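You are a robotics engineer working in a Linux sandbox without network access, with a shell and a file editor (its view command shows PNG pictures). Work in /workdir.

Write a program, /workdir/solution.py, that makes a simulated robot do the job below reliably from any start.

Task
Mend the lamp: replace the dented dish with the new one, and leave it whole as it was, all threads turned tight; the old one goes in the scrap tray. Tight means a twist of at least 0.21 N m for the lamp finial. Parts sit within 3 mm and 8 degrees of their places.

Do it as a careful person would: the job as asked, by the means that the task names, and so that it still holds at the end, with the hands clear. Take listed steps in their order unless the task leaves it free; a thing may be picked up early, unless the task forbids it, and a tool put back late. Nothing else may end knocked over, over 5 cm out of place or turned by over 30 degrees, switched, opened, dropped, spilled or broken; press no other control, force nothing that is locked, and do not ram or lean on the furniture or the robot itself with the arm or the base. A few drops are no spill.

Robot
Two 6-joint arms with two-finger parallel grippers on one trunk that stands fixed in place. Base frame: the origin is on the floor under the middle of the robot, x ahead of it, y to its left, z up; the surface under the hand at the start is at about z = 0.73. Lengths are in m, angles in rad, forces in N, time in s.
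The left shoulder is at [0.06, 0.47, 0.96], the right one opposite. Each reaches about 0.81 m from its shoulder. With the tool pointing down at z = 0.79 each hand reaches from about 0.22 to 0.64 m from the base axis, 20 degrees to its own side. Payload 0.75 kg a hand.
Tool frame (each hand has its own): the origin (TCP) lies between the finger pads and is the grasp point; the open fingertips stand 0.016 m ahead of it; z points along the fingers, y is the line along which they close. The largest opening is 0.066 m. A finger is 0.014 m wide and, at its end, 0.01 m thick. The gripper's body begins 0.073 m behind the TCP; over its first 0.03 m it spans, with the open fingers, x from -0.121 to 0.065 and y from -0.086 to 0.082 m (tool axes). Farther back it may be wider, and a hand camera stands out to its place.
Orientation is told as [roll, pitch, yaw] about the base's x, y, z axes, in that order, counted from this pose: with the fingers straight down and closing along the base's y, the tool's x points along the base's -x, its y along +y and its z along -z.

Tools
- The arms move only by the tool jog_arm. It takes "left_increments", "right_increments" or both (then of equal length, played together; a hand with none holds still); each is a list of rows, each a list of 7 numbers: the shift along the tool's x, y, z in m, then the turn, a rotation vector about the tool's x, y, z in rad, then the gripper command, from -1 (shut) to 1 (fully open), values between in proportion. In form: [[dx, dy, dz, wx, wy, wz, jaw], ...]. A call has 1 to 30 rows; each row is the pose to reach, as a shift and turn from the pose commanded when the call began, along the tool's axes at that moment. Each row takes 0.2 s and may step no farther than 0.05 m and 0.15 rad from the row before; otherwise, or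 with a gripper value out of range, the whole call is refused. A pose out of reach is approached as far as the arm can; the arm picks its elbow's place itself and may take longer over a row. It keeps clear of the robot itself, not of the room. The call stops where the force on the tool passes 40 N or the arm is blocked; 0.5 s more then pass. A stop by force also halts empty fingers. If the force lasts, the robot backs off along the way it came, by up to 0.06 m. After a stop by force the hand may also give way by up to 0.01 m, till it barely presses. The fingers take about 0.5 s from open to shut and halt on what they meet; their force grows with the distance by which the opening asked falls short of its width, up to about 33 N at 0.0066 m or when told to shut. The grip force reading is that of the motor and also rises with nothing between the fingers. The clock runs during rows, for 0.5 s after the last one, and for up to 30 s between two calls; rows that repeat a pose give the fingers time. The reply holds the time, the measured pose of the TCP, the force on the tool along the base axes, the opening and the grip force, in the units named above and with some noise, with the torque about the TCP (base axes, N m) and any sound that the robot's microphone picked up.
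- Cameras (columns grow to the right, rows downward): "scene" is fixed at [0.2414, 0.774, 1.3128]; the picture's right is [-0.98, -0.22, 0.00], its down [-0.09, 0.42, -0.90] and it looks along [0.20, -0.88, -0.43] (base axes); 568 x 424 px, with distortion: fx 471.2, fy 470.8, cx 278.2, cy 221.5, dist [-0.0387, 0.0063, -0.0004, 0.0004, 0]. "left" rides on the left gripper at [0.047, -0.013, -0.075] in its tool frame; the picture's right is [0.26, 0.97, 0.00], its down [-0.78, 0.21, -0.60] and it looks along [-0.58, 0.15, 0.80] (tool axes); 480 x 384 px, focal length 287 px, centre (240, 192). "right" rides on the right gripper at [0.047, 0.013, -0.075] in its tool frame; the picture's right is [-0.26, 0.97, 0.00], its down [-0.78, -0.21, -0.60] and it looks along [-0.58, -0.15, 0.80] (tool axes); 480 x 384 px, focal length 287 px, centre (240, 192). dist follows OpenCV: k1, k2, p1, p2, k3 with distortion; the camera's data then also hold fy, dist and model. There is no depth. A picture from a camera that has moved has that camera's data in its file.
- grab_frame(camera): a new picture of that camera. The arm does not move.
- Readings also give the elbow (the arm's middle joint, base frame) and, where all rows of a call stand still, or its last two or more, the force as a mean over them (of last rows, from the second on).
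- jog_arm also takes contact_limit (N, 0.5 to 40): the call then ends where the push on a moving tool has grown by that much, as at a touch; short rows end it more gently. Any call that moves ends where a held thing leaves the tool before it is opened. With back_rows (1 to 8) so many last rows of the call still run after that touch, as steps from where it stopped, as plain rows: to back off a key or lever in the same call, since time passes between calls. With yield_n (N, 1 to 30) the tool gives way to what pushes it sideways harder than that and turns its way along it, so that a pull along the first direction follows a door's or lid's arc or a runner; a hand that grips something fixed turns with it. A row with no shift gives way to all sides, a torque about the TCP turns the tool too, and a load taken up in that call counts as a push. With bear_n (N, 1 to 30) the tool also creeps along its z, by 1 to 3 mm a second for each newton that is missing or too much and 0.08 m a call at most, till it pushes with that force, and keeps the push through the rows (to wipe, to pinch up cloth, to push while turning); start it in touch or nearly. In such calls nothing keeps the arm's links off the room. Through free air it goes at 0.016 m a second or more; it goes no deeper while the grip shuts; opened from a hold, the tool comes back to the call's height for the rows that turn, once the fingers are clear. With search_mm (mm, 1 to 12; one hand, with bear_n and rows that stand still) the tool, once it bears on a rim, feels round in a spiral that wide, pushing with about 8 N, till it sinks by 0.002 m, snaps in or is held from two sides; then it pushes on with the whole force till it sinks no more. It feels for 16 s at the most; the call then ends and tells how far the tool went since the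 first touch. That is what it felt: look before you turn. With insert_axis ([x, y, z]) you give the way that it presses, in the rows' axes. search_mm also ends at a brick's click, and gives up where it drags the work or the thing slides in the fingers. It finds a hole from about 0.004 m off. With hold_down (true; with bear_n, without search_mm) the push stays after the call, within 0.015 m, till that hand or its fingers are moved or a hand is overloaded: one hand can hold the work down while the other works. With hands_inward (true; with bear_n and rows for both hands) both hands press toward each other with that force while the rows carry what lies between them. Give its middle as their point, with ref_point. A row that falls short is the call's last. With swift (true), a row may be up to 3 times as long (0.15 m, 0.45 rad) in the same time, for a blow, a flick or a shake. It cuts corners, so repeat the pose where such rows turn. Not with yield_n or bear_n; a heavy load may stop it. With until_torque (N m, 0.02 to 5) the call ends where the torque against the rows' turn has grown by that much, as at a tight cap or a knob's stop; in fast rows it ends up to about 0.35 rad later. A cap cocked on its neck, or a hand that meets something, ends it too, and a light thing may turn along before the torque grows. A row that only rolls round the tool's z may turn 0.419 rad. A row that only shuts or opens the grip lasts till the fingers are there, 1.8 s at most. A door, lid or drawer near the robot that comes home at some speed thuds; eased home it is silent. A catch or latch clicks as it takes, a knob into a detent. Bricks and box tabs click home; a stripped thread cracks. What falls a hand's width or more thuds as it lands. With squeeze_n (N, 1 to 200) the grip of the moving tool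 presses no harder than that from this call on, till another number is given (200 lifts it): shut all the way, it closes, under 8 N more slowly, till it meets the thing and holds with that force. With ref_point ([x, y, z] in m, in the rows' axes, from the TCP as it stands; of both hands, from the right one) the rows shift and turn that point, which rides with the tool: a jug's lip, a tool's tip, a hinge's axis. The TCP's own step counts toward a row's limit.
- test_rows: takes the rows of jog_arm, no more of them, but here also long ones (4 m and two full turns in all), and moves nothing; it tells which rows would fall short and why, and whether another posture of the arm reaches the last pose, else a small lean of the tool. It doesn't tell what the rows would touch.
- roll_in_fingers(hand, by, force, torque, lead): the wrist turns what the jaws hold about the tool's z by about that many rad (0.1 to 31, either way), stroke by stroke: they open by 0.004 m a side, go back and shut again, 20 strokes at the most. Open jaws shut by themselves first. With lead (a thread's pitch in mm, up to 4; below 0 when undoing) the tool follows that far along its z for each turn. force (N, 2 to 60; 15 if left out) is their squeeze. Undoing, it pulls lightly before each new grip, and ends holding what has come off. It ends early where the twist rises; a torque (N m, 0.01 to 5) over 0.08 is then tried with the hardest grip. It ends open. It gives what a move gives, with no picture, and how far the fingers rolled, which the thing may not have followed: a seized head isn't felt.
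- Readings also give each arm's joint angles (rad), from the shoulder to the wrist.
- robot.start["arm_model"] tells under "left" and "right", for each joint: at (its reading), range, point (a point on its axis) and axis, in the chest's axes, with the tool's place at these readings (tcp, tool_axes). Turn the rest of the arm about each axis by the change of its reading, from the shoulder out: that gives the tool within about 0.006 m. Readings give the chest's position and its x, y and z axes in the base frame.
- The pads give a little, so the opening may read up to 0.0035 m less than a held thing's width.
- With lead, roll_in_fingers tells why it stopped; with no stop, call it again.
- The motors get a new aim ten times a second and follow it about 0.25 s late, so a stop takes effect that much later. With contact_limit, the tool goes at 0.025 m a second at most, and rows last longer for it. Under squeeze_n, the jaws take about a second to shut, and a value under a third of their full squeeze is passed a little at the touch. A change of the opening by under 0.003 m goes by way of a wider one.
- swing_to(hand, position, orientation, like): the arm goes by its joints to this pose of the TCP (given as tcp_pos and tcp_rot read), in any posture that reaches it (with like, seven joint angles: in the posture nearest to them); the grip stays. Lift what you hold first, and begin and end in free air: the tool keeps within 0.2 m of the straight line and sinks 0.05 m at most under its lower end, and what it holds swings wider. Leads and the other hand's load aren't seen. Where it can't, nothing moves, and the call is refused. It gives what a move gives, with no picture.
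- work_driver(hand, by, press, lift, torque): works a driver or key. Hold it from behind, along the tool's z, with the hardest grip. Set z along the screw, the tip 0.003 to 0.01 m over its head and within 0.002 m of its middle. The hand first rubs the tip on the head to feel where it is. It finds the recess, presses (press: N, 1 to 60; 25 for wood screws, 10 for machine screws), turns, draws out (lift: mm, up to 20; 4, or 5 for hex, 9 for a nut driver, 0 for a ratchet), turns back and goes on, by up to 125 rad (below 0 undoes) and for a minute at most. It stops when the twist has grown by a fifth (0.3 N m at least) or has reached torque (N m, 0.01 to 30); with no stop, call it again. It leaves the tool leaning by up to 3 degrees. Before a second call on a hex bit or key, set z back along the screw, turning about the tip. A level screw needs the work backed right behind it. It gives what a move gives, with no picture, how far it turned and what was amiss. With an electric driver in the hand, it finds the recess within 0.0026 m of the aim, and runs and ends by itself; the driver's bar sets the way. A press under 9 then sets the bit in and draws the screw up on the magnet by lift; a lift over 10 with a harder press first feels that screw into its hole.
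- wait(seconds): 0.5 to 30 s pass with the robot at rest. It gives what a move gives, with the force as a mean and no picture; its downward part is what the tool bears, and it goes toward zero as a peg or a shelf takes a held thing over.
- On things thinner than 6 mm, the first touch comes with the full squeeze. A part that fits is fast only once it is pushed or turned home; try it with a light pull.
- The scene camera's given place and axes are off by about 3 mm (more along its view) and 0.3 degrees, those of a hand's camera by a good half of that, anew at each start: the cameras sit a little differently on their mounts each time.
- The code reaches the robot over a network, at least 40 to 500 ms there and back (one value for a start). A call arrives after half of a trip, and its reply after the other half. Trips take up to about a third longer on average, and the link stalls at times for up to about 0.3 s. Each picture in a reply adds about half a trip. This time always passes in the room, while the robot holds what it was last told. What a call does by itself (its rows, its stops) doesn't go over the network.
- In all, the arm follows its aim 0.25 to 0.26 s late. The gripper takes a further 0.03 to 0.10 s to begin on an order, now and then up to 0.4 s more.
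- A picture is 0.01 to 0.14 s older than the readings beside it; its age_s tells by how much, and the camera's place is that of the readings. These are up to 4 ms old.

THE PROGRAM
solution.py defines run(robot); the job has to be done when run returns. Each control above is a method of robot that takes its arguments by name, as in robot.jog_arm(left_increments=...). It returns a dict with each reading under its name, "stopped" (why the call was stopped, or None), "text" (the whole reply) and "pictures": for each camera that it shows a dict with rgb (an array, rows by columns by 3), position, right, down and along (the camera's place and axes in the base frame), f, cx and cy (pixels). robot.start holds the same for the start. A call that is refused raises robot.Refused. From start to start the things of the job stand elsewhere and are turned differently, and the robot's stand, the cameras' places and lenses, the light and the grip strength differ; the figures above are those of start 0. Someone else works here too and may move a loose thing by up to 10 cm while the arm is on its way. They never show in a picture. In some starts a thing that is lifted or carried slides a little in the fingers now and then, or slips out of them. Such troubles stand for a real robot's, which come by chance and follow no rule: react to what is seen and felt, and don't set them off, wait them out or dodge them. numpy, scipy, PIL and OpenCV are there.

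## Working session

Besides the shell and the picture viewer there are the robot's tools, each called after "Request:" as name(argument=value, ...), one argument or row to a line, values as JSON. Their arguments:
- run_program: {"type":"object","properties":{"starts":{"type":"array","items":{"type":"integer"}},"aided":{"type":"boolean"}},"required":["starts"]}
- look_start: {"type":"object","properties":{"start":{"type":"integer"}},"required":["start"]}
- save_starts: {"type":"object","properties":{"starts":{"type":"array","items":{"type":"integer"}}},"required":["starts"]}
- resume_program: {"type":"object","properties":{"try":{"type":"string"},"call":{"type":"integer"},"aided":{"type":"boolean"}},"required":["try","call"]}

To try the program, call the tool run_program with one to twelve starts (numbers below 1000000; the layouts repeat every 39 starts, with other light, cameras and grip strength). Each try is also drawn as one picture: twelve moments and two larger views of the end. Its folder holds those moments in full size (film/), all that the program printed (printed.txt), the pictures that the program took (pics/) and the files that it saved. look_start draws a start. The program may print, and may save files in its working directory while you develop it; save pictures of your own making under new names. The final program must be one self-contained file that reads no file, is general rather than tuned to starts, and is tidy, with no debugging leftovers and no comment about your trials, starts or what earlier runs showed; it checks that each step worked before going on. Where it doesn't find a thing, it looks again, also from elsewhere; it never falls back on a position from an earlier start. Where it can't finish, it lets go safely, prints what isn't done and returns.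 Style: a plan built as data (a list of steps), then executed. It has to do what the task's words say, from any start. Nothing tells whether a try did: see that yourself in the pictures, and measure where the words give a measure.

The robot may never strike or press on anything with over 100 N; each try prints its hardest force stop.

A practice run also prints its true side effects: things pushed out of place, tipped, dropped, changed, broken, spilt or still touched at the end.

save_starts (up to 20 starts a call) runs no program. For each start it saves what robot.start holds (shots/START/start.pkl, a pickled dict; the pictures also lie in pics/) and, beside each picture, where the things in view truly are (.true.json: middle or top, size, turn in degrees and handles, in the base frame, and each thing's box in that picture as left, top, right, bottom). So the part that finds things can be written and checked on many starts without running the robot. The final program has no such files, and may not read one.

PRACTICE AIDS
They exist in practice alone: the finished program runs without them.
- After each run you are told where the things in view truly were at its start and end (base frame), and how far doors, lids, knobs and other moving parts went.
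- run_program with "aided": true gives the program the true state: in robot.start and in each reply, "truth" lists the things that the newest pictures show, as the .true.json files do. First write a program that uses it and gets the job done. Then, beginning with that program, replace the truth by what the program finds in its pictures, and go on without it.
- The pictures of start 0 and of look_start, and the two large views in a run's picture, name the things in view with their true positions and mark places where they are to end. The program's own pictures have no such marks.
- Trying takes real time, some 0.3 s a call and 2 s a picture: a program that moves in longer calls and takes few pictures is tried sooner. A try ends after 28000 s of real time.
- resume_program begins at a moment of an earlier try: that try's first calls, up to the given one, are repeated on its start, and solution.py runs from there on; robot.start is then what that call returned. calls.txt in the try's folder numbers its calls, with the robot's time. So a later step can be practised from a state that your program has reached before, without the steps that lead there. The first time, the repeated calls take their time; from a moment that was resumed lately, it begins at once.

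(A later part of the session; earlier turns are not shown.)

```bash
cd /workdir; cat dev/src/d_arm.py dev/src/e_job.py
```

```text
# ---------------------------------------------------------------- moving an arm
# Joints: heading, rise of the upper arm, bend of the elbow, forearm roll, wrist pitch, hand roll.

LOWEST = np.array([-2.2, 0.19, 0.1, -2.2, 0.28, -2.95])
HIGHEST = np.array([2.2, 2.6, 2.6, 2.2, 2.12, 2.95])
FINGERS_DOWN = np.diag([-1.0, 1.0, -1.0])
LAST_RESORT = 200     # a pose that costs this much leaves only a few millimetres round the hand


def euler(axes, angles):
    return Rotation.from_euler(axes, angles).as_matrix()


def camera_pose(shot):
    return Pose(shot['position'], rot(rotvec(np.transpose([shot['right'], shot['down'], shot['along']]))))


class Arm:
    """One arm. Its poses are those of the true hand, as far as its camera has shown them."""

    def __init__(self, robot, side):
        self.robot, self.side = robot, side
        model = robot.start['arm_model'][side]
        shoulder, elbow, wrist = np.array(model['point'])[[1, 3, 5]]
        self.shoulder = shoulder + robot.start['chest position']
        self.upper, self.fore, self.hand = norm(elbow - shoulder), norm(wrist - elbow), norm(model['tcp'] - wrist)
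        self.true_turn = np.eye(3)      # from the hand's axes as read to its true axes
        self.turns = {}                 # the same, as last seen at each thing
        self.ways = np.zeros(6)         # at which end of its play each joint stands
        self.jaw = 1.0
        self.load = self.load_pose = None
        self.note(robot.start)
        self.given_mount = self.mount = self.as_read.inv @ camera_pose(robot.start['pictures'][side])

    def note(self, reply):
        self.reply = reply
        self.as_read = Pose(self.read('tcp_pos'), euler('xyz', self.read('tcp_rot')) @ FINGERS_DOWN)

    def read(self, name):
        return np.array(self.reply[f'{self.side}_{name}'])

    @property
    def tool(self):
        return Pose(self.as_read.p, self.true_turn @ self.as_read.R)

    @property
    def lean(self):
        return np.arccos(min(-self.tool.z[2], 1))

    @property
    def q(self):
        return self.solve(self.tool)[0]

    def recall(self, thing):
        """The hand's error changes with the posture, so a return to a thing goes by what was seen there."""
        self.true_turn = self.turns.get(thing, self.true_turn)

    def heading_to(self, point):
        return bearing(point - self.shoulder)

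    def solve(self, pose):
        """The joints for a pose, and how far the arm could still stretch there."""
        R = self.true_turn.T @ pose.R
        wrist = pose.p - self.hand * R[:, 2] - self.shoulder
        a, b, c = self.upper, self.fore, norm(wrist)
        bend = np.arccos(np.clip((c * c - a * a - b * b) / (2 * a * b), -1, 1))
        rise = np.arctan2(wrist[2], norm(wrist[:2])) + np.arctan2(b * np.sin(bend), a + b * np.cos(bend))
        M = euler('ZY', [bearing(wrist), np.pi / 2 - rise + bend]).T @ R
        q = [bearing(wrist), rise, bend, bearing(M[:, 2]), np.arccos(np.clip(M[2, 2], -1, 1)), bearing(M[2] * [-1, 1, 0])]
        return np.array(q), a + b - c

    def reaches(self, pose, spare=0.005):
        q, stretch = self.solve(pose)
        return stretch >= spare and (q > LOWEST).all() and (q < HIGHEST).all()

    def links(self, q):
        """Elbow, wrist, TCP and hand axes (as read) for rows of joints."""
        heading, rise, bend = np.atleast_2d(q).T[:3]
        upper = euler('ZY', np.c_[heading, np.pi / 2 - rise])
        fore = euler('ZY', np.c_[heading, np.pi / 2 - rise + bend])
        R = fore @ euler('ZYZ', np.atleast_2d(q)[:, 3:])
        elbow = self.shoulder + self.upper * upper[..., 2]
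        wrist = elbow + self.fore * fore[..., 2]
        return elbow, wrist, wrist + self.hand * R[..., 2], R

    def within_reach(self, pose):
        """The pose, with the fingers tipped outward as far as it takes to reach it."""
        sideways = rot(self.heading_to(pose.p) * UP)[:, 1]
        for tip in np.arange(0, 1.0, 0.03):
            tipped = pose.turned(rot(-tip * sideways), pose.p)
            if self.solve(tipped)[1] >= 0.008:
                break
        return tipped

    def boxes(self, width=None):
        """Boxes in the tool frame (lowest and highest corner) that hold the hand, from the fingertips back."""
        half = (width or self.read('width')) / 2
        return np.array([[[-0.009, -half - 0.012, 0.0], [0.009, half + 0.012, 0.016]],
                         [[-0.018, -half - 0.02, -0.03], [0.018, half + 0.02, 0.0]],
                         [[-0.03, -half - 0.03, -0.073], [0.03, half + 0.03, -0.03]],
                         [[-0.121, -0.088, -0.14], [0.067, 0.088, -0.073]],
                         [[-0.05, -0.05, -0.24], [0.05, 0.05, -0.14]]])

    def body(self):
        """Points on this arm, for the other one to keep away from."""
        elbow, wrist, _, _ = self.links(self.q)
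        corners = [np.where([k & 1, k & 2, k & 4], high, low) for low, high in self.boxes() for k in range(8)]
        return np.vstack([np.linspace(self.shoulder, elbow[0], 7), np.linspace(elbow[0], wrist[0], 7), self.tool(corners)])

    def gaps(self, q, obstacles, width=None):
        """For rows of joints, the least distance to the obstacles (rows of point and radius).
        Fingers that are set round a part, with this width, need less room than on the way."""
        elbow, wrist, tcp, R = self.links(q)
        R = self.true_turn @ R
        points, radius = obstacles[:, :3], obstacles[:, 3]
        local = (points - tcp[:, None]) @ R
        gaps = [norm(np.maximum(np.maximum(low - local, local - high), 0)) for low, high in self.boxes(width)]
        gaps[:2] = [np.minimum(gap + 0.01, 6 * gap) if width else gap - 0.004 for gap in gaps[:2]]
        axis, offset = unit(wrist - elbow)[:, None], points - elbow[:, None]
        gaps.append(norm(offset - axis * np.clip((offset * axis).sum(2), 0, self.fore)[..., None]) - 0.04)
        if self.load:
            local = self.load_pose.inv(local)
            girth = max(norm(shape.cloud[:, :2]).max() for shape in SHAPES[self.load])
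            half = PARTS[self.load].height / 2
            gaps.append(np.hypot(np.maximum(norm(local[..., :2]) - girth, 0),
                                 np.maximum(np.abs(local[..., 2] - half) - half, 0)))
        body = np.array([[x, y, -0.073] for x in (-0.121, 0.067) for y in (-0.088, 0.088)])
        lowest = (tcp[:, 2:] + R[:, 2] @ body.T).min(1)
        return np.minimum((np.min(gaps, 0) - radius).min(1), lowest - BOARD)

    def jog(self, rows, **options):
        rows = [[*map(float, row), self.jaw] for row in rows]
        self.note(self.robot.jog_arm(**{self.side + '_increments': rows}, **options))
        stopped = self.reply['stopped']
        if stopped and 'left the tool' in stopped:
            raise Dropped(f'the {self.load} slipped out of the fingers')
        return stopped

    def aim_for(self, q):
        """A joint trails its aim by its play. The shoulder's play and sag grow with the arm's lever."""
        lever = self.upper * np.cos(q[1]) + self.fore * np.cos(q[1] - q[2])
        play, sag = np.array([[2, 1.5 + 22 * lever, 5.5, 4, 4, 3], [0, 40 * lever, 0, 0, 0, 0]]) / 1000
        return q + self.ways * play + sag

    def follow(self, path, pace=1.0, relax=False, **options):
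        """Goes through rows of joints, aiming beyond each by the joints' play. Returns why it stopped.
        With relax, the aim comes back to the middle of the play at the end, so that nothing creeps on."""
        fine = [self.q]
        for q in path:
            _, _, tcp, R = self.links(np.linspace(fine[-1], q, 9))
            shift = norm(np.diff(tcp, axis=0)).max() / 0.03
            turn = norm(rotvec(R[1:] @ R[:-1].transpose(0, 2, 1))).max() / 0.095
            fine += list(np.linspace(fine[-1], q, int(8 * max(shift, turn) / pace) + 2)[1:])
        for first in range(1, len(fine), 26):
            last = self.q
            aims = [self.aim_for(last)]
            for q in fine[first:first + 26]:
                self.ways = np.where(np.abs(q - last) > 0.0008, np.sign(q - last), self.ways)
                aims.append(self.aim_for(q))
                last = q
            if relax and last is fine[-1]:
                self.ways = np.zeros(6)
                aims += [aims[-1]] * 2 + [self.aim_for(last)] * 2
            _, _, tcp, R = self.links(aims)
            stopped = self.jog(np.c_[(tcp[1:] - tcp[0]) @ R[0], rotvec(R[0].T @ R[1:])], **options)
            if stopped and not options:
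                raise Trouble(f'the {self.side} arm was stopped: {stopped}')
            if stopped:
                return stopped
        return None

    def move(self, goal, pace=0.6, relax=True):
        """Moves the TCP on a straight line."""
        start = self.tool
        count = int(norm(goal.p - start.p) / (0.025 * pace)) + 1
        path = [self.solve(self.within_reach(start.toward(goal, (k + 1) / count)))[0] for k in range(count)]
        if np.abs(np.diff([self.q, *path], axis=0)).max() > 2:
            raise Trouble(f'the {self.side} wrist cannot turn that way')
        self.follow(path, pace, relax)

    def settle(self, goal, within=(0.001, 0.001, 0.0015)):
        """Moves there, and again until the hand has arrived within these limits along its axes."""
        for attempt in range(8):
            miss = goal.inv @ self.tool
            if norm(miss.p / within) < 1 + 0.1 * attempt and norm(rotvec(miss.R)) < 0.015:
                break
            self.move(goal)

    def travel(self, goal, obstacles):
        """Goes to a pose by the shortest way that keeps clear of the obstacles."""
        ends, ample = (self.q, self.solve(goal)[0]), 0.033 if self.load else 0.05
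        if not self.reaches(goal, 0.002):
            raise Trouble(f'the {self.side} hand cannot reach {goal.p.round(3)}')

        def raised(pose, height, pull):
            inward = -rot(self.heading_to(pose.p) * UP)[:, 0]
            via = self.within_reach(pose + max(height - pose.p[2], 0) * UP + pull * inward)
            return np.clip(self.solve(via)[0], LOWEST, HIGHEST)

        def cost(route):
            legs = list(zip(route, route[1:]))
            path = np.vstack([np.linspace(a, b, int(np.abs(b - a)[:5].max() / 0.03 + abs(b - a)[5] / 0.15) + 2)
                              for a, b in legs])
            gaps = self.gaps(path, obstacles)
            _, _, tcp, _ = self.links(path)
            steps = norm(np.diff(tcp, axis=0)) + 0.03 * np.abs(np.diff(path[:, 5]))
            blocked = gaps.min() < min(0.012, gaps[0] - 0.003, gaps[-1] - 0.003)
            return 100 * blocked + steps @ (1 + (np.maximum(ample - gaps[1:], 0) / 0.01) ** 2), gaps.min()

        least, gap = cost(ends)
        route = ends
        if gap < 0.8 * ample:
            for height in (0.0, max(self.tool.p[2], goal.p[2]) + 0.01, 0.9, 0.97, 1.04, 1.1):
                for pull in (0.0, 0.08, 0.18):
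                    one, two = raised(self.tool, height, pull), raised(goal, height, pull)
                    for vias in ([one], [two], [one, two]):
                        price = cost([ends[0], *vias, ends[1]])[0]
                        if price < least:
                            least, route = price, [ends[0], *vias, ends[1]]
        if least >= 100:
            raise Trouble(f'the {self.side} hand has no free way to {goal.p.round(3)}')
        self.follow(route[1:], relax=True)

    def strain(self, poses, obstacles, spare=0.005, width=None):
        """For each pose, how cramped and contorted the arm is there; infinite where it will not do."""
        solved = [self.solve(pose) for pose in poses]
        q, stretch = (np.array(column) for column in zip(*solved))
        possible = (stretch > spare) & (q > LOWEST).all(1) & (q < HIGHEST).all(1)
        gaps = np.zeros(len(q))
        if possible.any():
            gaps[possible] = self.gaps(q[possible], obstacles, width)
        costs = 60 * np.maximum(0.045 - gaps, 0) + 15 * np.maximum(0.03 - stretch, 0) + 2 * np.maximum(0.55 - q[:, 4], 0)
        costs += 0.3 * np.abs(q[:, 3]) + 0.1 * np.abs(q[:, 5]) + 2 * (np.abs(q[:, 5]) > 2.7)
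        return np.where(gaps > 0.002, costs + (gaps < 0.012) * LAST_RESORT * (16 - gaps / MM), np.inf)

    def roll(self, by, step=0.38, **options):
        """Turns the hand about its own z. Returns why it stopped."""
        count = int(abs(by) / step) + 1
        self.ways[5] = np.sign(by)
        return self.jog([[0, 0, 0, 0, 0, by * (k + 1) / count] for k in range(count)], **options)

    def nudge(self, by, axis, **options):
        """A small turn about the z of a pose in the tool frame. It makes no allowance for play,
        which would drag a held thing."""
        step = axis @ upright([0, 0, 0], by) @ axis.inv
        self.jog([np.r_[step.p, rotvec(step.R)]], **options)

    def open(self, width=OPEN):
        """Opens the fingers, after taking off any downward push that would make the hand sink."""
        push = self.read('wrist_force')[2] - 4
        if push > 0 and self.jaw == -1:
            self.jog([np.r_[min(push, 15) * MM * self.as_read.R[2], 0, 0, 0]])
            self.ways = np.zeros(6)
        self.jaw = 2 * width / OPEN - 1
        self.jog([np.zeros(6)])

    def shut(self, force):
        self.jaw = -1.0
        self.jog([np.zeros(6)], squeeze_n=force)

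    def holds(self, grip):
        return abs(self.read('width') - grip.width) < 0.004

    def pressing(self, force):
        """The options for a move in which the hand bears straight down with this force."""
        return dict(bear_n=force, insert_axis=(-self.as_read.R[2]).tolist())

    def press_down(self, force, depth, **options):
        """Lowers the hand by about this depth, or until it bears on something."""
        self.jog(np.zeros((int(depth / 0.004) + 1, 6)), **self.pressing(force), **options)

    def twist(self):
        """The torque with which the hand turns about its own z."""
        return -self.read('wrist_torque') @ self.tool.z

    def picture(self, covered=True):
        shot = self.robot.grab_frame(camera=self.side)['pictures'][self.side]
        self.as_read = camera_pose(shot) @ self.given_mount.inv
        picture = Picture(shot, self.tool, self.mount)
        if covered:
            self.cover_hand(picture)
        return picture

    def cover_hand(self, picture):
        picture.cover_fingers(self.read('width'))
        if self.load:
            picture.cover_thing(model_of(self.load), self.tool @ self.load_pose)

# ---------------------------------------------------------------- what is where

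CELL = 0.005
GRID = np.stack(np.meshgrid(np.arange(0.1, 0.85, CELL), np.arange(-0.7, 0.6, CELL), [0.0], indexing='ij'), -1)[:, :, 0]
# Hand poses for an overview (x, y to the arm's own side, z, outward lean), and for waiting.
OVERVIEWS = [(0.25, 0.17, 1.17, -0.12), (0.35, 0.17, 1.17, 0.12), (0.3, 0.34, 1.15, 0.0), (0.43, 0.14, 1.1, 0.2)]
REST = (0.27, 0.42, 1.12, 0.0)
# Radius and height of the patch that a standing thing makes on the red board.
PATCH = {'lamp': (0.057, 0.005), 'tray': (0.08, 0.02), 'new dish': (0.052, 0.022), 'dented dish': (0.052, 0.022),
< truncated lines 298-311 >
...aning toward the heading, and closing across it."""
    return Pose(p, euler('ZY', [heading, np.pi - lean]))


def cheapest(choices, costs, what, limit=LAST_RESORT):
    if np.min(costs, initial=np.inf) >= limit:
        raise Trouble(f'there is no way to {what}')
    return choices[int(np.argmin(costs))]


def disc(radius):
    size = 2 * round(radius / CELL) + 1
    return cv2.getStructuringElement(cv2.MORPH_ELLIPSE, (size, size)).astype(np.float32)


def ring_sum(image, inner, outer):
    return cv2.filter2D(image, -1, disc(outer)) - (inner > 0) * cv2.filter2D(image, -1, disc(inner))


class Bench:
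    """The two arms, and what their cameras have shown."""

    def __init__(self, robot):
        self.left, self.right = self.arms = Arm(robot, 'left'), Arm(robot, 'right')
        self.stack = ['foot', 'long stem', 'dented dish', 'short stem', 'collar', 'finial']
        self.at = {}                                  # the lamp, the tray and the loose parts
        self.board = np.zeros(GRID.shape[:2], np.uint8)
        self.taken = np.zeros_like(self.board)        # where something unknown lies on the board
        self.astray = set()                           # parts that have had a fall, and may lie any way
        self.yaws = {}                                # how each part was turned on the lamp
        self.undone = 0.0                             # how far the finial is unscrewed

    def other(self, arm):
        return self.right if arm is self.left else self.left

    def model(self, name):
        if name != 'lamp':
            return model_of(name)
        return tuple((shape, self.level(part)) for part in self.stack for shape in SHAPES[part])

    def level(self, part):
        return PARTS[part].seat + (part == 'finial') * np.clip(self.undone, 0, THREAD) / TURN * PITCH

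    def seat(self, part):
        return self.at['lamp'] + self.level(part) * UP

    def home(self, part):
        """The thing that a part belongs to just now, and the part's own pose."""
        return ('lamp', self.seat(part)) if part in self.stack else (part, self.at[part])

    def solids(self, ignore=None):
        """Rows of point and radius on all that stands on the board, the card behind it and the robot's deck."""
        across = np.arange(-0.6, 0.6, 0.04)
        clouds = [[[0.165, y, z] for y in across for z in (0.77, 0.82)]]
        clouds += [pose(cloud_of(self.model(name))) for name, pose in self.at.items() if name != ignore]
        if self.board.any():
            far_edge = GRID[self.board > 0][:, 0].max()
            clouds.append([[far_edge + 0.01 + 0.5 * z, y, BOARD + z] for y in across for z in np.arange(0, 0.3, 0.04)])
        return np.pad(np.vstack(clouds), ((0, 0), (0, 1)))

    def travel(self, arm, goal):
        other = np.pad(self.other(arm).body(), ((0, 0), (0, 1)), constant_values=0.045)
        arm.travel(goal, np.r_[self.solids(), other])

    def fit(self, picture, name, guess, shift, aim, any_way=False):
        """Fits a thing near the guess; with any_way, however it may be turned."""
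        if any_way and name in self.astray:
            rough = self.fit_astray(picture, name, guess, lowest(name, guess), shift, aim)
            return best_of([rough, self.fit_astray(picture, name, rough.pose, lowest(name, guess), 0.003, 0.012)])
        if fallen(guess):
            return self.fit_fallen(picture, name, [guess], shift, aim)
        return self.fit_standing(picture, name, guess, shift, aim, any_way)

    def fit_astray(self, picture, part, guess, ground, shift, aim):
        place = np.r_[middle(part, guess)[:2], ground]
        stands = self.fit_standing(picture, part, upright(place), shift, aim, True)
        tilts = PARTS[part].tilts + [SLOPE] * bool(ground > BOARD + 0.05)
        lies = best_of(self.fit_fallen(picture, part, fallen_poses(part, place, tilt), shift, aim) for tilt in tilts)
        return lies if fallen(lies.pose) and lies.merit > 1.05 * stands.merit else stands

    def fit_fallen(self, picture, part, guesses, shift, aim):
        half = Pose(PARTS[part].height / 2 * UP)
        priors = [guess @ half for guess in guesses]
        spread = uncertainty(priors[0], picture.tool.p, shift, 0.12, 0.15, aim)
        fit = picture.search([(shape, -half.p[2]) for shape in SHAPES[part]], priors, spread, keep=8)
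        return fit._replace(pose=fit.pose @ half.inv)

    def fit_standing(self, picture, name, guess, shift, aim, any_yaw):
        model = self.model(name)
        kinds = [type(shape) for shape, _ in model]
        period = SPOUTS if Bowl in kinds else TURN / 4 if Tray in kinds else 0.0
        yaws = np.arange(6) * period / 6 if any_yaw and period else [0.0]
        spread = uncertainty(guess, picture.tool.p, shift, spin=0.08 if period else 0.002, aim=aim)
        priors = [upright(guess.p, guess.yaw + yaw) for yaw in yaws]
        fits = [picture.search(model, priors, spread, 4000 if len(priors) == 1 else 1500)]
        if fits[0].score > 0.3 and any(shape in SHAPES['dented dish'][1:] for shape, _ in model):
            for k in range(1, 5):
                pose = fits[0].pose @ upright([0, 0, 0], k * SPOUTS)
                fits.append(picture.refine(model, pose, upright(guess.p, pose.yaw), spread, ((4, 3, 2), (2, 2))))
        return best_of(fits)

    def level_hand(self, arm, picture, fit):
        """A thing stands upright, so what lean it seems to have is the hand's. Returns its true pose."""
        level = turn_onto(fit.pose.z, UP)
        arm.true_turn = level @ arm.true_turn
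        picture.tool, picture.camera = (pose.turned(level, picture.tool.p) for pose in (picture.tool, picture.camera))
        return fit.pose.turned(level, picture.tool.p)

    def accept(self, arm, picture, name, fit):
        self.at[name] = fit.pose if fallen(fit.pose) else self.level_hand(arm, picture, fit)
        arm.turns[name] = arm.true_turn

    def look(self, arm, name, picture=None, scopes=(NEAR, WIDE)):
        """Looks for a thing at its known place, in ever wider scopes, and notes exactly where it is."""
        picture, fits = picture or arm.picture(), []
        for shift, aim, any_way in scopes:
            fits.append(self.fit(picture, name, self.at[name], [shift, shift, min(shift, 0.006)], aim, any_way))
            if fits[-1].score > SURE and fits[-1].count >= 40:
                break
        else:
            fits = [fit for fit in fits if fit.score > FAIR and fit.merit > 40]
        if fits:
            self.accept(arm, picture, name, best_of(fits))
        return bool(fits)

    def look_again(self, arm, name, picture=None):
        return self.look(arm, name, picture, (SAME, NEAR, WIDE))

    def top_view(self, picture, height):
        """The picture laid on a level plane: where it shows red, and where it shows anything."""
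        uv = picture.project(GRID + height * UP)
        return sample(picture.red, uv), picture.shows(uv).astype(np.float32)

    def board_view(self, picture):
        """Where the picture shows the bare board, and where it shows something that is not a known thing."""
        for name, pose in self.at.items():
            picture.cover_thing(self.model(name), pose)
        red, seen = self.top_view(picture, BOARD)
        return [cv2.morphologyEx(np.uint8(kind * seen), cv2.MORPH_OPEN, np.uint8(disc(size)))
                for kind, size in ((red > 0.6, 0.01), (red < 0.25, 0.005))]

    def patches(self, picture, name):
        """How much each cell looks like the place of a large thing: not red, but with red all round."""
        radius, height = PATCH[name]
        red, seen = self.top_view(picture, BOARD + height)

        def share(image, inner, outer):
            return ring_sum(image * seen, inner, outer) / (ring_sum(seen, inner, outer) + 0.1 * disc(outer).sum())

        likely = share(1 - red, 0, 0.85 * radius) * share(red, 1.15 * radius, 1.15 * radius + 0.02)
        for other, pose in self.at.items():
            if other not in (name, 'tray') and name != 'tray':
                likely[norm((GRID - pose.p)[..., :2]) < PATCH[other][0]] = 0
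        return likely

    def specks(self, picture, part):
        """How much each cell looks like the place of a small part: unlike all round it, and no darker.
        Other things are left out, unless the part would show in them."""
        for name, pose in self.at.items():
            if name not in (part, 'tray') and not (part == 'collar' and 'dish' in name):
                picture.cover_thing(self.model(name), pose)
        uv = picture.project(GRID + (BOARD + PATCH[part][1]) * UP)
        colour, seen = sample(picture.colour, uv), picture.shows(uv).astype(np.float32)

        def mean(image, inner, outer):
            return ring_sum(image * seen[..., None], inner, outer) / (ring_sum(seen, inner, outer) + 0.001)[..., None]

        inside, around = mean(colour, 0, 0.01), mean(colour, 0.025, 0.04)
        mottle = np.sqrt(np.maximum(mean(colour ** 2, 0.025, 0.04) - around ** 2, 0).sum(2))
        likely = 0.2 * norm(inside - around) / (mottle + 0.4) * (inside[..., 1] > around[..., 1] - 0.2)
        likely *= ring_sum(seen, 0, 0.01) / disc(0.01).sum() * (ring_sum(seen, 0.025, 0.04) > 0.2 * disc(0.04).sum())
        return likely * cv2.dilate(self.board, np.uint8(disc(0.06)))

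    def spot(self, picture, name):
        """Searches a whole picture for a thing on the board. Returns its fit, or None."""
        radius = PATCH[name][0]
        likely = self.patches(picture, name) if radius > 0.03 else self.specks(picture, name)
        fits = []
        for _ in range(3):
            place = GRID.reshape(-1, 3)[likely.argmax()]
            if likely.max() < 0.2:
                break
            likely[norm(GRID - place) < max(radius, 0.035)] = 0
            fit = self.fit(picture, name, upright(place + BOARD * UP), [0.008, 0.008, 0.006], 0.035, any_way=True)
            if all(np.greater((fit.score, fit.on_red, fit.merit), CONVINCING[name])):
                fits.append(fit)
        return best_of(fits) if fits else None

    def overlook(self, arm, name):
        """A pose from which the hand's camera has the whole of a thing in view."""
        cloud = self.at[name](cloud_of(self.model(name)))
        place = (cloud.min(0) + cloud.max(0)) / 2
        aim = arm.mount((0.18 + 0.9 * norm(cloud - place).max()) * unit(np.array([0, -0.28, 1])))
        hands = [hand_pose([0, 0, 0], heading, lean) for lean in (0.0, 0.2, 0.4, 0.7) for heading in HEADINGS]
        poses = [hand + (place - hand(aim)) for hand in hands]
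        costs = arm.strain(poses, self.solids()) + 3 * (1 + np.array([hand.z[2] for hand in hands]))
        others = self.solids(name)[:, :3]
        for k in np.flatnonzero(np.isfinite(costs)):
            sight_line = np.linspace(place, poses[k](arm.mount.p), 10)[2:]
            costs[k] += 100 * max(0.04 - norm(sight_line[:, None] - others).min(), 0)
        return cheapest(poses, costs, f'look at the {name}')

    def go_to(self, arm, view):
        x, y, z, lean = view
        goal = arm.within_reach(hand_pose([x, np.sign(arm.shoulder[1]) * y, z], 0.0, lean))
        if norm(goal.p - arm.tool.p) > 0.02:
            self.travel(arm, goal)

    def call(self, arm):
        """Makes room for this arm."""
        self.go_to(self.other(arm), REST)
        return arm

    def nearest(self, place):
        """The arm nearer to a place; the right one in doubt, as it has more room for parts."""
        left, right = (norm(place - arm.shoulder) for arm in self.arms)
        return self.left if left < right - 0.025 else self.right

    def sight(self, arm, name):
        """Searches a new picture for a thing, and notes where it is."""
        picture = arm.picture()
        fit = self.spot(picture, name)
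        if fit:
            self.accept(arm, picture, name, fit)
        return bool(fit)

    def inspect(self, arm, part):
        """Takes a close look at a part that may lie any way. If it is not there, its place is unknown."""
        try:
            self.travel(self.call(arm), self.overlook(arm, part))
            if self.look(arm, part, scopes=[WIDE]):
                return True
        except Trouble as trouble:
            print(f'Could not inspect the {part}: {trouble}')
        del self.at[part]
        return False

    def find(self, arm, name):
        """Searches for a thing that is not where it was, from one viewpoint after another."""
        for seeker, view in [(arm, None), *product((arm, self.other(arm)), OVERVIEWS)]:
            if view:
                self.go_to(self.call(seeker), view)
            if self.sight(seeker, name):
                if name not in self.astray or self.inspect(self.nearest(self.at[name].p), name):
                    self.call(arm)
                    return
        if name in PARTS:
            self.at.pop(name, None)
        raise Trouble(f'the {name} is nowhere to be seen')

    def calibrate(self, arm, picture):
        """Finds the camera's true place on the hand from the fingers in its picture."""
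        fit = picture.search([(Fingers(), 0.0)], [picture.tool], np.eye(6) * 0.002 ** 2)
        if fit.score > SURE:
            arm.mount = fit.pose.inv @ picture.camera
            picture.camera = picture.tool @ arm.mount

    def survey(self):
        """Finds the lamp, the new dish, the tray and the free parts of the board."""
        merits = {'lamp': 0, 'tray': 0, 'new dish': 0}
        for arm in self.arms:
            arm.move(arm.tool + max(1.1 - arm.tool.p[2], 0.005) * UP)
        for arm in sorted(self.arms, key=lambda arm: abs(arm.tool.p[1])):
            if abs(arm.tool.p[1]) < 0.17:
                self.go_to(arm, OVERVIEWS[0])
        pictures = []
        for view in OVERVIEWS:
            if len(pictures) >= 4 and all(merits.values()):
                break
            for arm in self.arms:
                self.go_to(arm, view)
                picture = arm.picture(covered=False)
                pictures.append(picture)
                self.calibrate(arm, picture)
                picture.cover_fingers(OPEN)
                for name in merits:
                    fit = self.spot(picture, name)
                    if fit and fit.merit > merits[name]:
                        merits[name] = fit.merit
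                        self.accept(arm, picture, name, fit)
                    elif fit:
                        self.level_hand(arm, picture, fit)
        if not all(merits.values()):
            raise Trouble('not found: ' + ', '.join(name for name in merits if not merits[name]))
        bare, other = np.max([self.board_view(picture) for picture in pictures], axis=0)
        _, patches, sizes, _ = cv2.connectedComponentsWithStats(bare)
        bare *= sizes[patches, cv2.CC_STAT_AREA] * CELL ** 2 > 0.01
        cv2.fillConvexPoly(self.board, cv2.convexHull(cv2.findNonZero(bare)), 1)
        self.taken = other * (1 - bare)
```

```bash
cd /workdir; cat dev/src/a_geom.py dev/src/b_shapes.py dev/src/c_vision.py
```

```text
"""Mend the temple lamp: swap its dented dish for the new one and tighten the finial again.

The hand cameras find each thing by fitting its outline to the picture. The same fit shows how
far the hand leans from what the motors read, so every grip is aimed relative to the thing itself.
Lengths are in m and angles in rad, except in the shape tables (mm, degrees).
"""
from collections import Counter, namedtuple
from functools import lru_cache, partial
from itertools import islice, product

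import cv2
import numpy as np
from scipy.spatial.transform import Rotation

MM = 0.001
UP = np.array([0.0, 0.0, 1.0])
TURN = 2 * np.pi


class Trouble(Exception):
    """A step did not work."""


class Dropped(Trouble):
    """The part is no longer in the fingers."""


# ---------------------------------------------------------------- geometry

def rot(vector):
    return Rotation.from_rotvec(vector).as_matrix()


def rotvec(matrix):
    return Rotation.from_matrix(matrix).as_rotvec()


def norm(v):
    return np.sqrt(np.einsum('...i,...i', v, v))


def unit(v):
    return v / np.maximum(norm(v), 1e-12)[..., None]


def bearing(v):
    return np.arctan2(v[..., 1], v[..., 0])


def wrap(angle, period=TURN):
    return (angle + period / 2) % period - period / 2


def turn_onto(a, b):
    """The shortest rotation that takes direction a to direction b."""
    axis = np.cross(a, b)
    return rot(unit(axis) * np.arctan2(norm(axis), a @ b))


class Pose:
    """A place p and axes R (columns). Called on points, it maps them to the outer frame."""

    def __init__(self, p=(0, 0, 0), R=np.eye(3)):
        self.p, self.R = np.array(p, float), np.array(R, float)

    def __call__(self, points):
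        return np.asarray(points) @ self.R.T + self.p

    def __matmul__(self, other):
        return Pose(self(other.p), self.R @ other.R)

    def __add__(self, shift):
        return Pose(self.p + shift, self.R)

    @property
    def inv(self):
        return Pose(-self.R.T @ self.p, self.R.T)

    @property
    def z(self):
        return self.R[:, 2]

    @property
    def yaw(self):
        return bearing((turn_onto(self.z, UP) @ self.R)[:, 0])

    def turned(self, R, about):
        return Pose(about + R @ (self.p - about), R @ self.R)

    def toward(self, other, share):
        return Pose(self.p + share * (other.p - self.p), rot(share * rotvec(other.R @ self.R.T)) @ self.R)


def upright(p, yaw=0.0):
    return Pose(p, rot(yaw * UP))


# ---------------------------------------------------------------- shapes of the things
# edges(eye, step) gives points on the lines that an eye sees, their directions, and the outward
# normal where a line is part of the silhouette. hides(points, rays) tells which points lie behind
# the shape, from samples along their lines of sight. cloud holds points on its surface.

class Lathe:
    """A turned body, from its outline (radius, height), bottom first."""

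    def __init__(self, outline, bore=0.0):
        self.outline = np.reshape(outline, (-1, 2)) * MM
        self.bore = bore * MM
        (_, bottom), (_, top) = self.outline[[0, -1]]
        heights = np.r_[self.outline[:, 1], np.arange(bottom, top, 0.012)]
        radii = np.interp(heights, *self.outline.T[::-1])
        self.cloud = np.array([[r * np.cos(a), r * np.sin(a), z]
                               for r, z in zip(radii, heights) for a in np.arange(16) * TURN / 16])

    def edges(self, eye, step):
        line = np.vstack([[self.bore, self.outline[0, 1]], self.outline, [self.bore, self.outline[-1, 1]]])
        sides = np.diff(line, axis=0)
        normals = unit(sides[:, ::-1] * [1, -1])
        away = norm(eye[:2]) + 1e-9
        rows = [np.zeros((0, 9))]
        for start, side, n in zip(line, sides, normals):
            lever = n[0] * start[0] - n[1] * (eye[2] - start[1])
            if abs(lever) < abs(n[0]) * away:
                count = max(1, round(norm(side) / step))
                grazing = np.arccos(lever / (n[0] * away))
                rows += [[*(start + side * (k + 0.5) / count), angle, *unit(side), 0, *n, 1]
                         for k in range(count) for angle in (-grazing, grazing)]
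        corners = list(zip(line[1:-1], normals[:-1], normals[1:]))
        if self.bore:
            inward = np.array([-1, 0])
            corners += [(line[0], inward, normals[0]), (line[-1], normals[-1], inward)]
        for (r, z), below, above in corners:
            if below[0] * above[1] > below[1] * above[0]:
                count = TURN * r / step * (3 if r == self.bore else 1)      # a bore is small but telling
                angles = np.linspace(-np.pi, np.pi, max(8, int(count)), endpoint=False)
                one, two = (n[0] * (away * np.cos(angles) - r) + n[1] * (eye[2] - z) > 0 for n in (below, above))
                ring = np.tile([r, z, 0, 0, 0, 1, *unit(below + above), 0], (len(angles), 1))
                ring[:, 2], ring[:, 8] = angles, (one != two) & (r > self.bore)
                rows.append(ring[(one != two) | (one & two & (below @ above < 0.6))])
        r, z, angle, along_r, along_z, around, normal_r, normal_z, outer = np.vstack(rows).T[..., None]
        out = np.hstack([np.cos(angle + bearing(eye)), np.sin(angle + bearing(eye)), 0 * angle])
        return (out * r + UP * z, out * along_r + UP * along_z + np.cross(UP, out) * around,
                (out * normal_r + UP * normal_z) * outer)

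    def hides(self, points, rays):
        radius = np.interp(rays[..., 2], *self.outline.T[::-1], left=0, right=0)
        return (np.hypot(rays[..., 0], rays[..., 1]) < radius - 0.4 * MM).any(1)


class Bowl:
    """The five-spouted bowl of a dish, from its rim (angle from a spout, radius), its height,
    and its dents (angle, depth, half width)."""

    def __init__(self, rim, height, dents=()):
        self.table = np.reshape(rim, (-1, 2)) * [np.pi / 180, MM]
        self.dents = np.reshape(dents, (-1, 3)) * [np.pi / 180, MM, np.pi / 180]
        self.height = height * MM
        self.cloud = self.rim(np.arange(30) * TURN / 30)

    def rim(self, angle):
        middle, depth, width = self.dents.T
        dent = np.exp(-0.5 * (wrap(angle[:, None] - middle) / width) ** 2) @ depth
        r = np.interp(np.abs(wrap(angle, SPOUTS)), *self.table.T) - dent
        return np.stack([r * np.cos(angle), r * np.sin(angle), self.height - 0.47 * dent], -1)

    def edges(self, eye, step):
        angle = np.linspace(0, TURN, int(0.25 / step), endpoint=False)
        outer, along = self.rim(angle), unit(self.rim(angle + 0.02) - self.rim(angle - 0.02))
        inner = outer * [0.928, 0.928, 1.02]
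        return np.r_[outer, inner], np.r_[along, along], np.r_[np.cross(along, UP), 0 * along]

    def hides(self, points, rays):
        def depth(q):
            share = norm(q[..., :2]) / np.interp(np.abs(wrap(bearing(q), SPOUTS)), *self.table.T)
            floor = self.height * np.maximum((share - 0.45) / 0.55, 0.16)
            return np.minimum(q[..., 2] - floor, self.height - q[..., 2])

        held_in = (depth(points) > -MM) & (points[:, 2] > 7 * MM) & (rays[:, -1, 2] > points[:, 2] + 0.04)
        return (depth(rays) > 0.3 * MM).any(1) & ~held_in


class Tray:
    """A square tray, from its half widths at the bottom and the rim, and its height."""

    def __init__(self, bottom, rim, height):
        self.rings = ((bottom * MM, 0.0), (rim * MM, height * MM))
        self.cloud = self.edges(UP, 0.015)[0]

    def edges(self, eye, step):
        rows = []
        for out in np.array([[1, 0, 0], [0, 1, 0], [-1, 0, 0], [0, -1, 0]]):
            along, facing = np.cross(UP, out), eye @ out > self.rings[1][0] + 0.1 * eye[2]
            for half, z in self.rings[0 if facing else 1:]:
                rows += [(out * half + along * s + UP * z, along, out * (not (facing and z)))
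                         for s in np.arange(0.012 - half, half - 0.012, step)]
        return np.transpose(rows, (1, 0, 2))

    def hides(self, points, rays):
        return np.zeros(len(points), bool)


class Fingers:
    """The straight edges of the two open fingers, in the tool frame."""

    OUTLINE = np.array([[25, 27.8, -55], [9, 0.5, 15.5], [-0.4, -0.2, 14], [-27.3, 7.5, -55]]) * MM
    hides = Tray.hides

    @classmethod
    def corners(cls, width):
        return [(cls.OUTLINE + [0, width / 2, 0]) * [1, side, 1] for side in (-1, 1)]

    def edges(self, eye, step):
        rows = [(a + (b - a) * share, unit(b - a), np.zeros(3))
                for finger in self.corners(OPEN) for a, b in zip(finger, finger[1:])
                for share in np.linspace(0, 1, int(norm(b - a) / step) + 3)[1:-1]]
        return np.transpose(rows, (1, 0, 2))


OPEN = 0.066          # largest opening of the fingers
SPOUTS = TURN / 5     # angle between two spouts of a dish
BOARD = 0.745         # rough height of the work board
ROD_TIP = 0.203       # above the bottom of the foot
PITCH = 0.001         # of the finial's thread

HUB = Lathe([21.3, 0, 21, 3.5, 11.3, 3.6, 11.2, 14, 12.1, 15, 12.3, 34, 13.1, 35.5, 13.7, 40], 3.5)
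RIM = [0, 59, 2.5, 58.2, 5, 56.2, 8, 53.1, 12, 49.5, 18, 47.7, 36, 47.6]
SHAPES = {
    'foot': [Lathe([58, 0, 59, 3.6, 56, 7.4, 50.3, 13.8, 43.7, 20, 35, 26, 22, 31, 15, 34, 12, 37, 15.5, 40, 14, 44]),
             Lathe([3, 44, 3, ROD_TIP / MM])],
    'long stem': [Lathe([14, 0, 15.5, 1.6, 15.6, 4.8, 13.5, 6.5, 9.5, 8, 13.2, 11.8, 14.5, 16, 14.5, 20.6, 13, 24.6,
                         9.5, 29, 13, 33.4, 14.5, 37.4, 14.5, 42, 13.2, 46.2, 9.5, 50, 13.5, 51.5, 15.6, 53.2,
                         15.5, 56.4, 14, 58], 3.5)],
    'dented dish': [HUB, Bowl(RIM, 21.8, [178.5, 5.5, 10.4, 252, 4.6, 8.3, 323.6, 7.9, 13.8])],
    'new dish': [HUB, Bowl(RIM, 21.8)],
    'short stem': [Lathe([14.4, 0, 15.7, 1.4, 15.7, 5.2, 13.5, 6.5, 9.5, 8, 12.5, 10, 13.6, 13, 12.3, 16, 9.4, 18,
                          12.3, 20, 13.6, 23, 12.5, 26, 9.5, 28, 13.5, 29.5, 15.7, 30.8, 15.7, 34.6, 14.4, 36], 3.5)],
    'collar': [Lathe([14.4, 0, 17.7, 2.3, 20.1, 4.8, 21.5, 8.5, 21.6, 18], 3.5)],
    'finial': [Lathe([14.7, 0, 14.6, 14.2, 7.6, 16.3, 11.3, 19.3, 13, 23, 12.8, 26.9, 10.6, 30.9, 5.5, 34, 8, 35.8,
                      4, 38.1, 4.5, 41.1, 3.1, 47, 0.4, 52])],
    'tray': [Tray(73, 75, 24)],
}

# The pads, 'ahead' of the TCP, take a part at the height 'level', where it is 'width' wide;
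# they come to it with the given opening.
Grip = namedtuple('Grip', 'level ahead width opening')
# seat: height of the part's bottom in the lamp; tilts: those at which it rests after a fall;
# grip and fallen_grip: how it is taken when it stands, and when it does not.
Part = namedtuple('Part', 'seat height tilts grip fallen_grip', defaults=[None] * 3)
DISH = Part(0.102, 0.040, [np.pi], Grip(0.037, 0.0, 0.0265, 0.052), Grip(0.001, 0.012, 0.042, 0.056))
PARTS = {
    'foot': Part(0.0, 0.044),
    'long stem': Part(0.044, 0.058),
    'dented dish': DISH,
    'new dish': DISH,
    'short stem': Part(0.142, 0.036, [np.pi / 2], Grip(0.032, -0.006, 0.0296, OPEN), Grip(0.018, 0.009, 0.0285, 0.049)),
    'collar': Part(0.178, 0.018, [np.pi / 2, np.pi], Grip(0.014, 0.007, 0.0425, OPEN), Grip(0.009, 0.009, 0.0425, 0.061)),
    'finial': Part(0.196, 0.052, [1.745], Grip(0.010, 0.010, 0.0283, OPEN), Grip(0.011, 0.010, 0.0283, 0.047)),
}


def model_of(name):
    """A model is a tuple of (shape, height of its bottom)."""
    return tuple((shape, 0.0) for shape in SHAPES[name])


@lru_cache
def cloud_of(model):
    points = np.vstack([shape.cloud + level * UP for shape, level in model])
    return points[np.unique(np.round(points / 0.012), axis=0, return_index=True)[1]]


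def fallen(pose):
    return pose.z[2] < 0.97


def middle(part, pose):
    return pose(PARTS[part].height / 2 * UP)


def lowest(part, pose):
    return min(pose(shape.cloud)[:, 2].min() for shape in SHAPES[part])


def resting(part, R):
    """The pose of a part with these axes that lies on the origin of a level plane."""
    pose = Pose(R=R)
    return pose + -np.r_[middle(part, pose)[:2], lowest(part, pose)]


def fallen_poses(part, place, tilt):
    """All the ways in which a part may lie at a place with this tilt."""
    count = 12 if tilt < 3 else 15 if 'dish' in part else 1
    return [upright(place, k * TURN / count) @ resting(part, rot([0, tilt, 0])) for k in range(count)]

# ---------------------------------------------------------------- finding a shape in a picture

# score: the share of its visible edge points that a fit found; count: how many are visible;
# on_red: the share of its silhouette that stands out from the board; merit: for ranking fits.
Fit = namedtuple('Fit', 'pose score count on_red merit', defaults=(0.0, 0, 0.0, 0.0))


def best_of(fits):
    return max(fits, key=lambda fit: fit.merit)


def sample(image, uv, mode=cv2.INTER_LINEAR):
    grid = np.clip(uv, -9, 9999).astype(np.float32).reshape(len(uv), -1, 2)
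    return cv2.remap(image, grid, None, mode).reshape(uv.shape[:-1] + image.shape[2:])


def doubled(normals):
    """Directions as (cos, sin) of twice their angle, so that opposite ones are alike."""
    return np.stack([normals[:, 0] ** 2 - normals[:, 1] ** 2, 2 * normals[:, 0] * normals[:, 1]], 1)


def uncertainty(pose, pivot, shift, lean=0.002, spin=0.002, aim=0.0):
    """Covariance of a pose's (shift, turn): its own, and that of the camera's aim about the pivot."""
    own = np.diag(np.r_[np.broadcast_to(shift, 3), lean, lean, spin] ** 2)
    lever = np.r_[np.cross(np.eye(3), pose.p - pivot).T, np.eye(3)]
    return own + lever @ lever.T * aim ** 2


class Picture:
    """A hand camera's picture, as maps of its edges and of the board's red."""

    def __init__(self, shot, tool, mount):
        self.rgb, self.tool, self.camera = shot['rgb'], tool, tool @ mount
        self.f, self.centre = shot['f'], np.array([shot['cx'], shot['cy']]) - 0.5
        smooth = cv2.GaussianBlur(self.rgb.astype(np.float32), (0, 0), 0.8)
        gx, gy = (cv2.Sobel(smooth, -1, *order) / 8 for order in ((1, 0), (0, 1)))
        xx, yy, xy = (gx * gx).sum(2), (gy * gy).sum(2), (gx * gy).sum(2)
        self.tensor = np.dstack([xx - yy, 2 * xy, xx + yy])
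        self.field = self.tensor[..., :2] / (self.tensor[..., 2:] + 60)
        self.red = np.clip((np.log(smooth + 8) @ np.float32([1, -2, 1]) - 0.15) / 0.35, 0, 1)
        self.colour = np.log(cv2.blur(smooth, (3, 3)) + 23)
        self.free = np.zeros(xx.shape, np.uint8)
        self.free[3:-3, 3:-3] = 1

    def project(self, points):
        local = (points - self.camera.p) @ self.camera.R
        return local[..., :2] / np.maximum(local[..., 2:], 0.005) * self.f + self.centre

    def shows(self, uv):
        return sample(self.free, uv, cv2.INTER_NEAREST) > 0

    def cover(self, uv):
        """Leaves the region around these picture points out of all later fits."""
        hull = cv2.convexHull(np.round(uv).astype(np.int32))
        cv2.fillPoly(self.free, [hull], 0)
        cv2.polylines(self.free, [hull], True, 0, 7)

    def cover_fingers(self, width):
        for corners in Fingers.corners(width):
            a, b, c, d = self.project(self.tool(corners))
            self.cover(np.array([b + 900 * unit(a - b), b, c, c + 900 * unit(d - c)]))

    def cover_thing(self, model, pose):
        points = pose(np.vstack([shape.cloud + level * UP for shape, level in model]))
        if ((points - self.camera.p) @ self.camera.z).min() > 0.01:
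            self.cover(self.project(points))

    def outline(self, model, pose, spacing=3.0):
        """The model's visible edges in its own frame: rows of point, direction, normal, shape number."""
        eye = pose.inv(self.camera.p)
        rows = []
        for number, (shape, level) in enumerate(model):
            step = spacing * norm(eye - (level + 0.02) * UP) / self.f
            points, along, outward = shape.edges(eye - level * UP, step)
            rows.append(np.c_[points + level * UP, along, outward, np.full(len(points), number)])
        edges = np.vstack(rows)
        rays = edges[:, None, :3] + unit(eye - edges[:, None, :3]) * np.linspace(0.04, 0.42, 45)[:, None] ** 2
        for shape, level in model:
            seen = ~shape.hides(edges[:, :3] - level * UP, rays - level * UP)
            edges, rays = edges[seen], rays[seen]
        return edges

    def lines(self, edges, pose):
        """The edge points in space, in the picture, and their outward normals in the picture."""
        points = pose(edges[:, :3])
        uv = self.project(points)
        along, outward = (self.project(points + 1e-4 * edges[:, k:k + 3] @ pose.R.T) - uv for k in (3, 6))
        normals = unit(along)[:, ::-1] * [1, -1]
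        return points, uv, normals * np.where((outward * normals).sum(1) < 0, -1, 1)[:, None]

    def match(self, edges, pose, reach):
        """For each edge point: how a step of the pose moves it, how far along its normal the picture has
        that edge, how surely, how much redder it is outside, and whether the point is in view."""
        points, uv, normals = self.lines(edges, pose)
        offsets = np.arange(-reach - 1, reach + 1.1, 0.5)
        across = uv[:, None] + offsets[:, None] * normals[:, None]
        tensor = sample(self.tensor, across)
        strength = np.sqrt(np.maximum(2 * (tensor[..., :2] * doubled(normals)[:, None]).sum(2) - tensor[..., 2], 0))
        outside, inside = (sample(self.red, across + side * normals[:, None]) for side in (2.5, -2.5))
        redder = (outside - inside) * edges[:, 6:9].any(1)[:, None]
        merit = ((1 + 0.8 * redder) * strength / (strength + 12) * np.exp(-0.5 * (offsets / reach) ** 2))[:, 1:-1]
        merit *= (strength[:, 1:-1] >= strength[:, :-2]) & (strength[:, 1:-1] > strength[:, 2:])
        each, best = np.arange(len(uv)), merit.argmax(1) + 1
        before, peak, after = (strength[each, best + k] for k in (-1, 0, 1))
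        offset = offsets[best] + np.clip((before - after) / np.minimum(before - 2 * peak + after, -1e-6), -1, 1) / 4
        sure = (merit.max(1) > 0) * peak ** 2 / (peak ** 2 + 40) * np.minimum(1 + 0.8 * redder[each, best], 1)
        slope = np.c_[normals * self.f, -(normals * (uv - self.centre)).sum(1)] @ self.camera.R.T
        slope /= np.maximum((points - self.camera.p) @ self.camera.z, 0.005)[:, None]
        return np.c_[slope, np.cross(points - pose.p, slope)], offset, sure, redder[each, best], self.shows(uv)

    def refine(self, model, pose, prior, spread, rounds=((8, 6), (4, 3, 2), (2, 2))):
        """Robust Gauss-Newton fit of the pose; spread is its covariance around the prior."""
        stiffness = np.linalg.inv(spread)
        for reaches in rounds:
            edges = self.outline(model, pose)
            if len(edges) < 8:
                return Fit(pose)
            for reach in reaches:
                jacobian, offset, sure, redder, shown = self.match(edges, pose, reach)
                drift = np.r_[pose.p - prior.p, rotvec(pose.R @ prior.R.T)]
                step = np.zeros(6)
                for _ in range(4):
                    weight = 0.25 * shown * sure / ((reach / 3) ** 2 + (offset - jacobian @ step) ** 2)
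                    step = np.linalg.solve(jacobian.T * weight @ jacobian + stiffness,
                                           jacobian.T @ (weight * offset) - stiffness @ drift)
                pose = Pose(pose.p + step[:3], rot(step[3:]) @ pose.R)
        good = shown * sure * np.exp(-0.5 * ((offset - jacobian @ step) / 0.9) ** 2)
        count, silhouette = int(shown.sum()), (shown & edges[:, 6:9].any(1)).sum()
        return Fit(pose, good.sum() / max(count, 1), count, good @ redder / max(silhouette, 1),
                   good @ (1 + 0.8 * redder) - 0.25 * count)

    def search(self, model, priors, spread, tries=4000, keep=4):
        """Tries many poses around the priors on blurred edge maps, then refines the best few."""
        fields = [cv2.GaussianBlur(self.field * self.free[..., None], (0, 0), blur) for blur in (5, 3.5, 2.5)]
        random, root = np.random.default_rng(0), np.linalg.cholesky(spread)
        hopefuls = []
        for prior in priors:
            edges = self.outline(model, prior, 6.0)
            if len(edges) < 8:
                continue
            edges = edges[::len(edges) // 160 + 1]
            points, _, normals = self.lines(edges, prior)
            best = np.zeros((1, 6))
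            for field, count, width in zip(fields, (tries, tries // 3, tries // 4), (1, 0.25, 0.1)):
                steps = best[np.arange(count) % len(best)] + width * random.normal(size=(count, 6)) @ root.T
                steps = np.r_[best, steps]
                uv = self.project((points - prior.p) @ rot(-steps[:, 3:]) + prior.p + steps[:, None, :3])
                score = (sample(field, uv) * doubled(normals)).sum(2).mean(1)
                order = np.argsort(-score)[:40]
                best = steps[order]
            tried = []
            for k in order:
                if all(norm(uv[k] - uv[other]).mean() > 6 for other in tried):
                    tried.append(k)
                    hopefuls.append((score[k], Pose(prior.p + steps[k, :3], rot(steps[k, 3:]) @ prior.R), prior))
        hopefuls.sort(key=lambda h: -h[0])
        fits = [self.refine(model, pose, prior, spread) for _, pose, prior in hopefuls[:keep]]
        return best_of(fits + [self.refine(model, priors[0], priors[0], spread, ((4, 3), (2, 2)))])
```

```bash
cd /workdir; cat dev/driver.py; cat dev/log.py dev/sum.py; cat dev/slips.json
```

```text
import sys,os,traceback,pickle,json; sys.path.insert(0,'/workdir/dev')
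import numpy as np
import harness as H, sol
def run(robot):
    n=int(os.getcwd().split('start')[-1]);cfg=json.load(open('/workdir/dev/slips.json'));slips=dict(cfg.get(str(n),{}))
    H.install(sol); robot=H.Spy(robot); jobs=[];depth=[0];seen=set()
    H.say('start',n,slips,os.getcwd())
    init=sol.Job.__init__
    def keep(s,r): init(s,r); jobs.append(s);H.S['job']=s
    sol.Job.__init__=keep
    plan=[(p[0],p[1].__name__,*p[2:]) for p in sol.PLAN]
    def step(name):
        f=getattr(sol.Job,name)
        def g(s,*a):
            if depth[0]==0:
                k=next((i for i,p in enumerate(plan) if p[1:]==(name,*a)),None)
                if k is not None: H.say('=====',plan[k][0])
                H.finish(s); H.save_state(s)
                H.S['slip']=slips.pop(str(k),None)
            else: H.say('>>',name,*a)
            depth[0]+=1
            try: return f(s,*a)
            finally: depth[0]-=1
        setattr(sol.Job,name,g)
    for name in {p[1] for p in plan}|{'recover'}: step(name)
    sol.PLAN[:]=[(p[0],getattr(sol.Job,p[1]),*p[2:]) for p in plan]
    N={'new dish':'dish','collar':'lotus collar','finial':'lamp finial'}
    def traced(name):
        f=getattr(sol.Job,name)
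        def g(s,*a,**k):
            more=''
            if name in('retrieve','shift'):
                t=H.T.get(N.get(a[0],a[0]),{});P=s.at[a[0]]
                more='STATE believed %s tilt %.0f true %s tilt %s (call %s) r %.0f'%((sol.middle(a[0],P)*1000).round(),np.degrees(np.arccos(np.clip(P.z[2],-1,1))),t.get('centre'),t.get('tilt'),t.get('n'),1000*s.apart(a[0],'lamp'))
            H.say('>>',name,*[getattr(x,'side',x) for x in a if isinstance(x,(str,sol.Arm))],more);return f(s,*a,**k)
        setattr(sol.Job,name,g)
    for name in 'review_top find inspect shift retrieve strip make_room find_in_dish pick park set_down onto_rod onto_thread check_top'.split(): traced(name)
    sol.print=lambda *a:(H.say('PRINT',*a),print(H.S['n'],*a))
    try: sol.run(robot)
    except Exception: traceback.print_exc(file=sys.stdout)
    H.finish(jobs[0])
import sys,pickle; sys.path.insert(0,'/workdir/dev')
import numpy as np
np.set_printoptions(precision=1,suppress=True,linewidth=220)
LOG,FITS=pickle.load(open(sys.argv[1]+'/log.pkl','rb'))
a,b=int(sys.argv[2]),int(sys.argv[3])
for n,k,kw,r in LOG:
    if not a<=n<=b: continue
    if k=='grab_frame': print(n,'pic');continue
    side='left' if 'left_increments' in kw else 'right' if 'right_increments' in kw else side
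    rows=kw.get(side+'_increments')
    o={x:(np.round(y,2).tolist() if x=='insert_axis' else y) for x,y in kw.items() if 'incr' not in x and x!='insert_axis'}
    last=np.array(rows[-1]) if rows else np.zeros(7)
    print(n,'%.0f'%r['time_s'],side[0],len(rows or []),'d',last[:3]*1000,'w%.2f,%.2f,%.2f'%tuple(last[3:6]),'| p',np.array(r[side+'_tcp_pos'])*1000,'rot',np.degrees(r[side+'_tcp_rot']),'F',np.array(r[side+'_wrist_force']),'Tz %.2f'%r[side+'_wrist_torque'][2],'w %.1f'%(1000*r[side+'_width']),o or '',(r['stopped'] or '')[:50])
"""summary of runs: prints, stops, end truth"""
import sys,pickle,re,numpy as np
for d in sys.argv[1:]:
    try: LOG,FITS=pickle.load(open(d+'/log.pkl','rb'))
    except Exception as e: print(d,e);continue
    T0,T={},{}
    for n,k,kw,r in LOG:
        for t in r.get('truth',[]):
            if 'centre' in t: T0.setdefault(t['name'],t);T[t['name']]=t
    f0,f=T0.get('lamp foot'),T.get('lamp foot')
    print('==',d,'calls',len(LOG),'t %.0f'%LOG[-1][3].get('time_s',0),'walk',(np.subtract(f['centre'],f0['centre'])*1000).round()[:2] if f else '',f and f['yaw']-f0['yaw'])
    for l in open(d+'/dev.txt'):
        if 'PRINT' in l and 'is mended' not in l or 'STOP' in l and 'torque grew' not in l or 'TEXT' in l and 'sound' in l or 'MOVED' in l: print('   ',l.rstrip()[:170])
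    s=open(d+'/printed.txt').read()
    if 'Traceback' in s: print(s[s.index('Traceback'):][-900:])
{"130": {"1": 0.04, "3": 0.13},
 "131": {"2": 0.09, "6": 0.24},
 "132": {"1": 0.09, "7": 0.22},
 "137": {"3": 0.095, "8": 0.24},
 "138": {"1": 0.06, "2": 0.06},
 "140": {"2": 0.12, "3": 0.11},
 "141": {"1": 0.11, "6": 0.28},
 "143": {"1": 0.03, "3": 0.15},
 "146": {"2": 0.075, "4": 0.15}}
```

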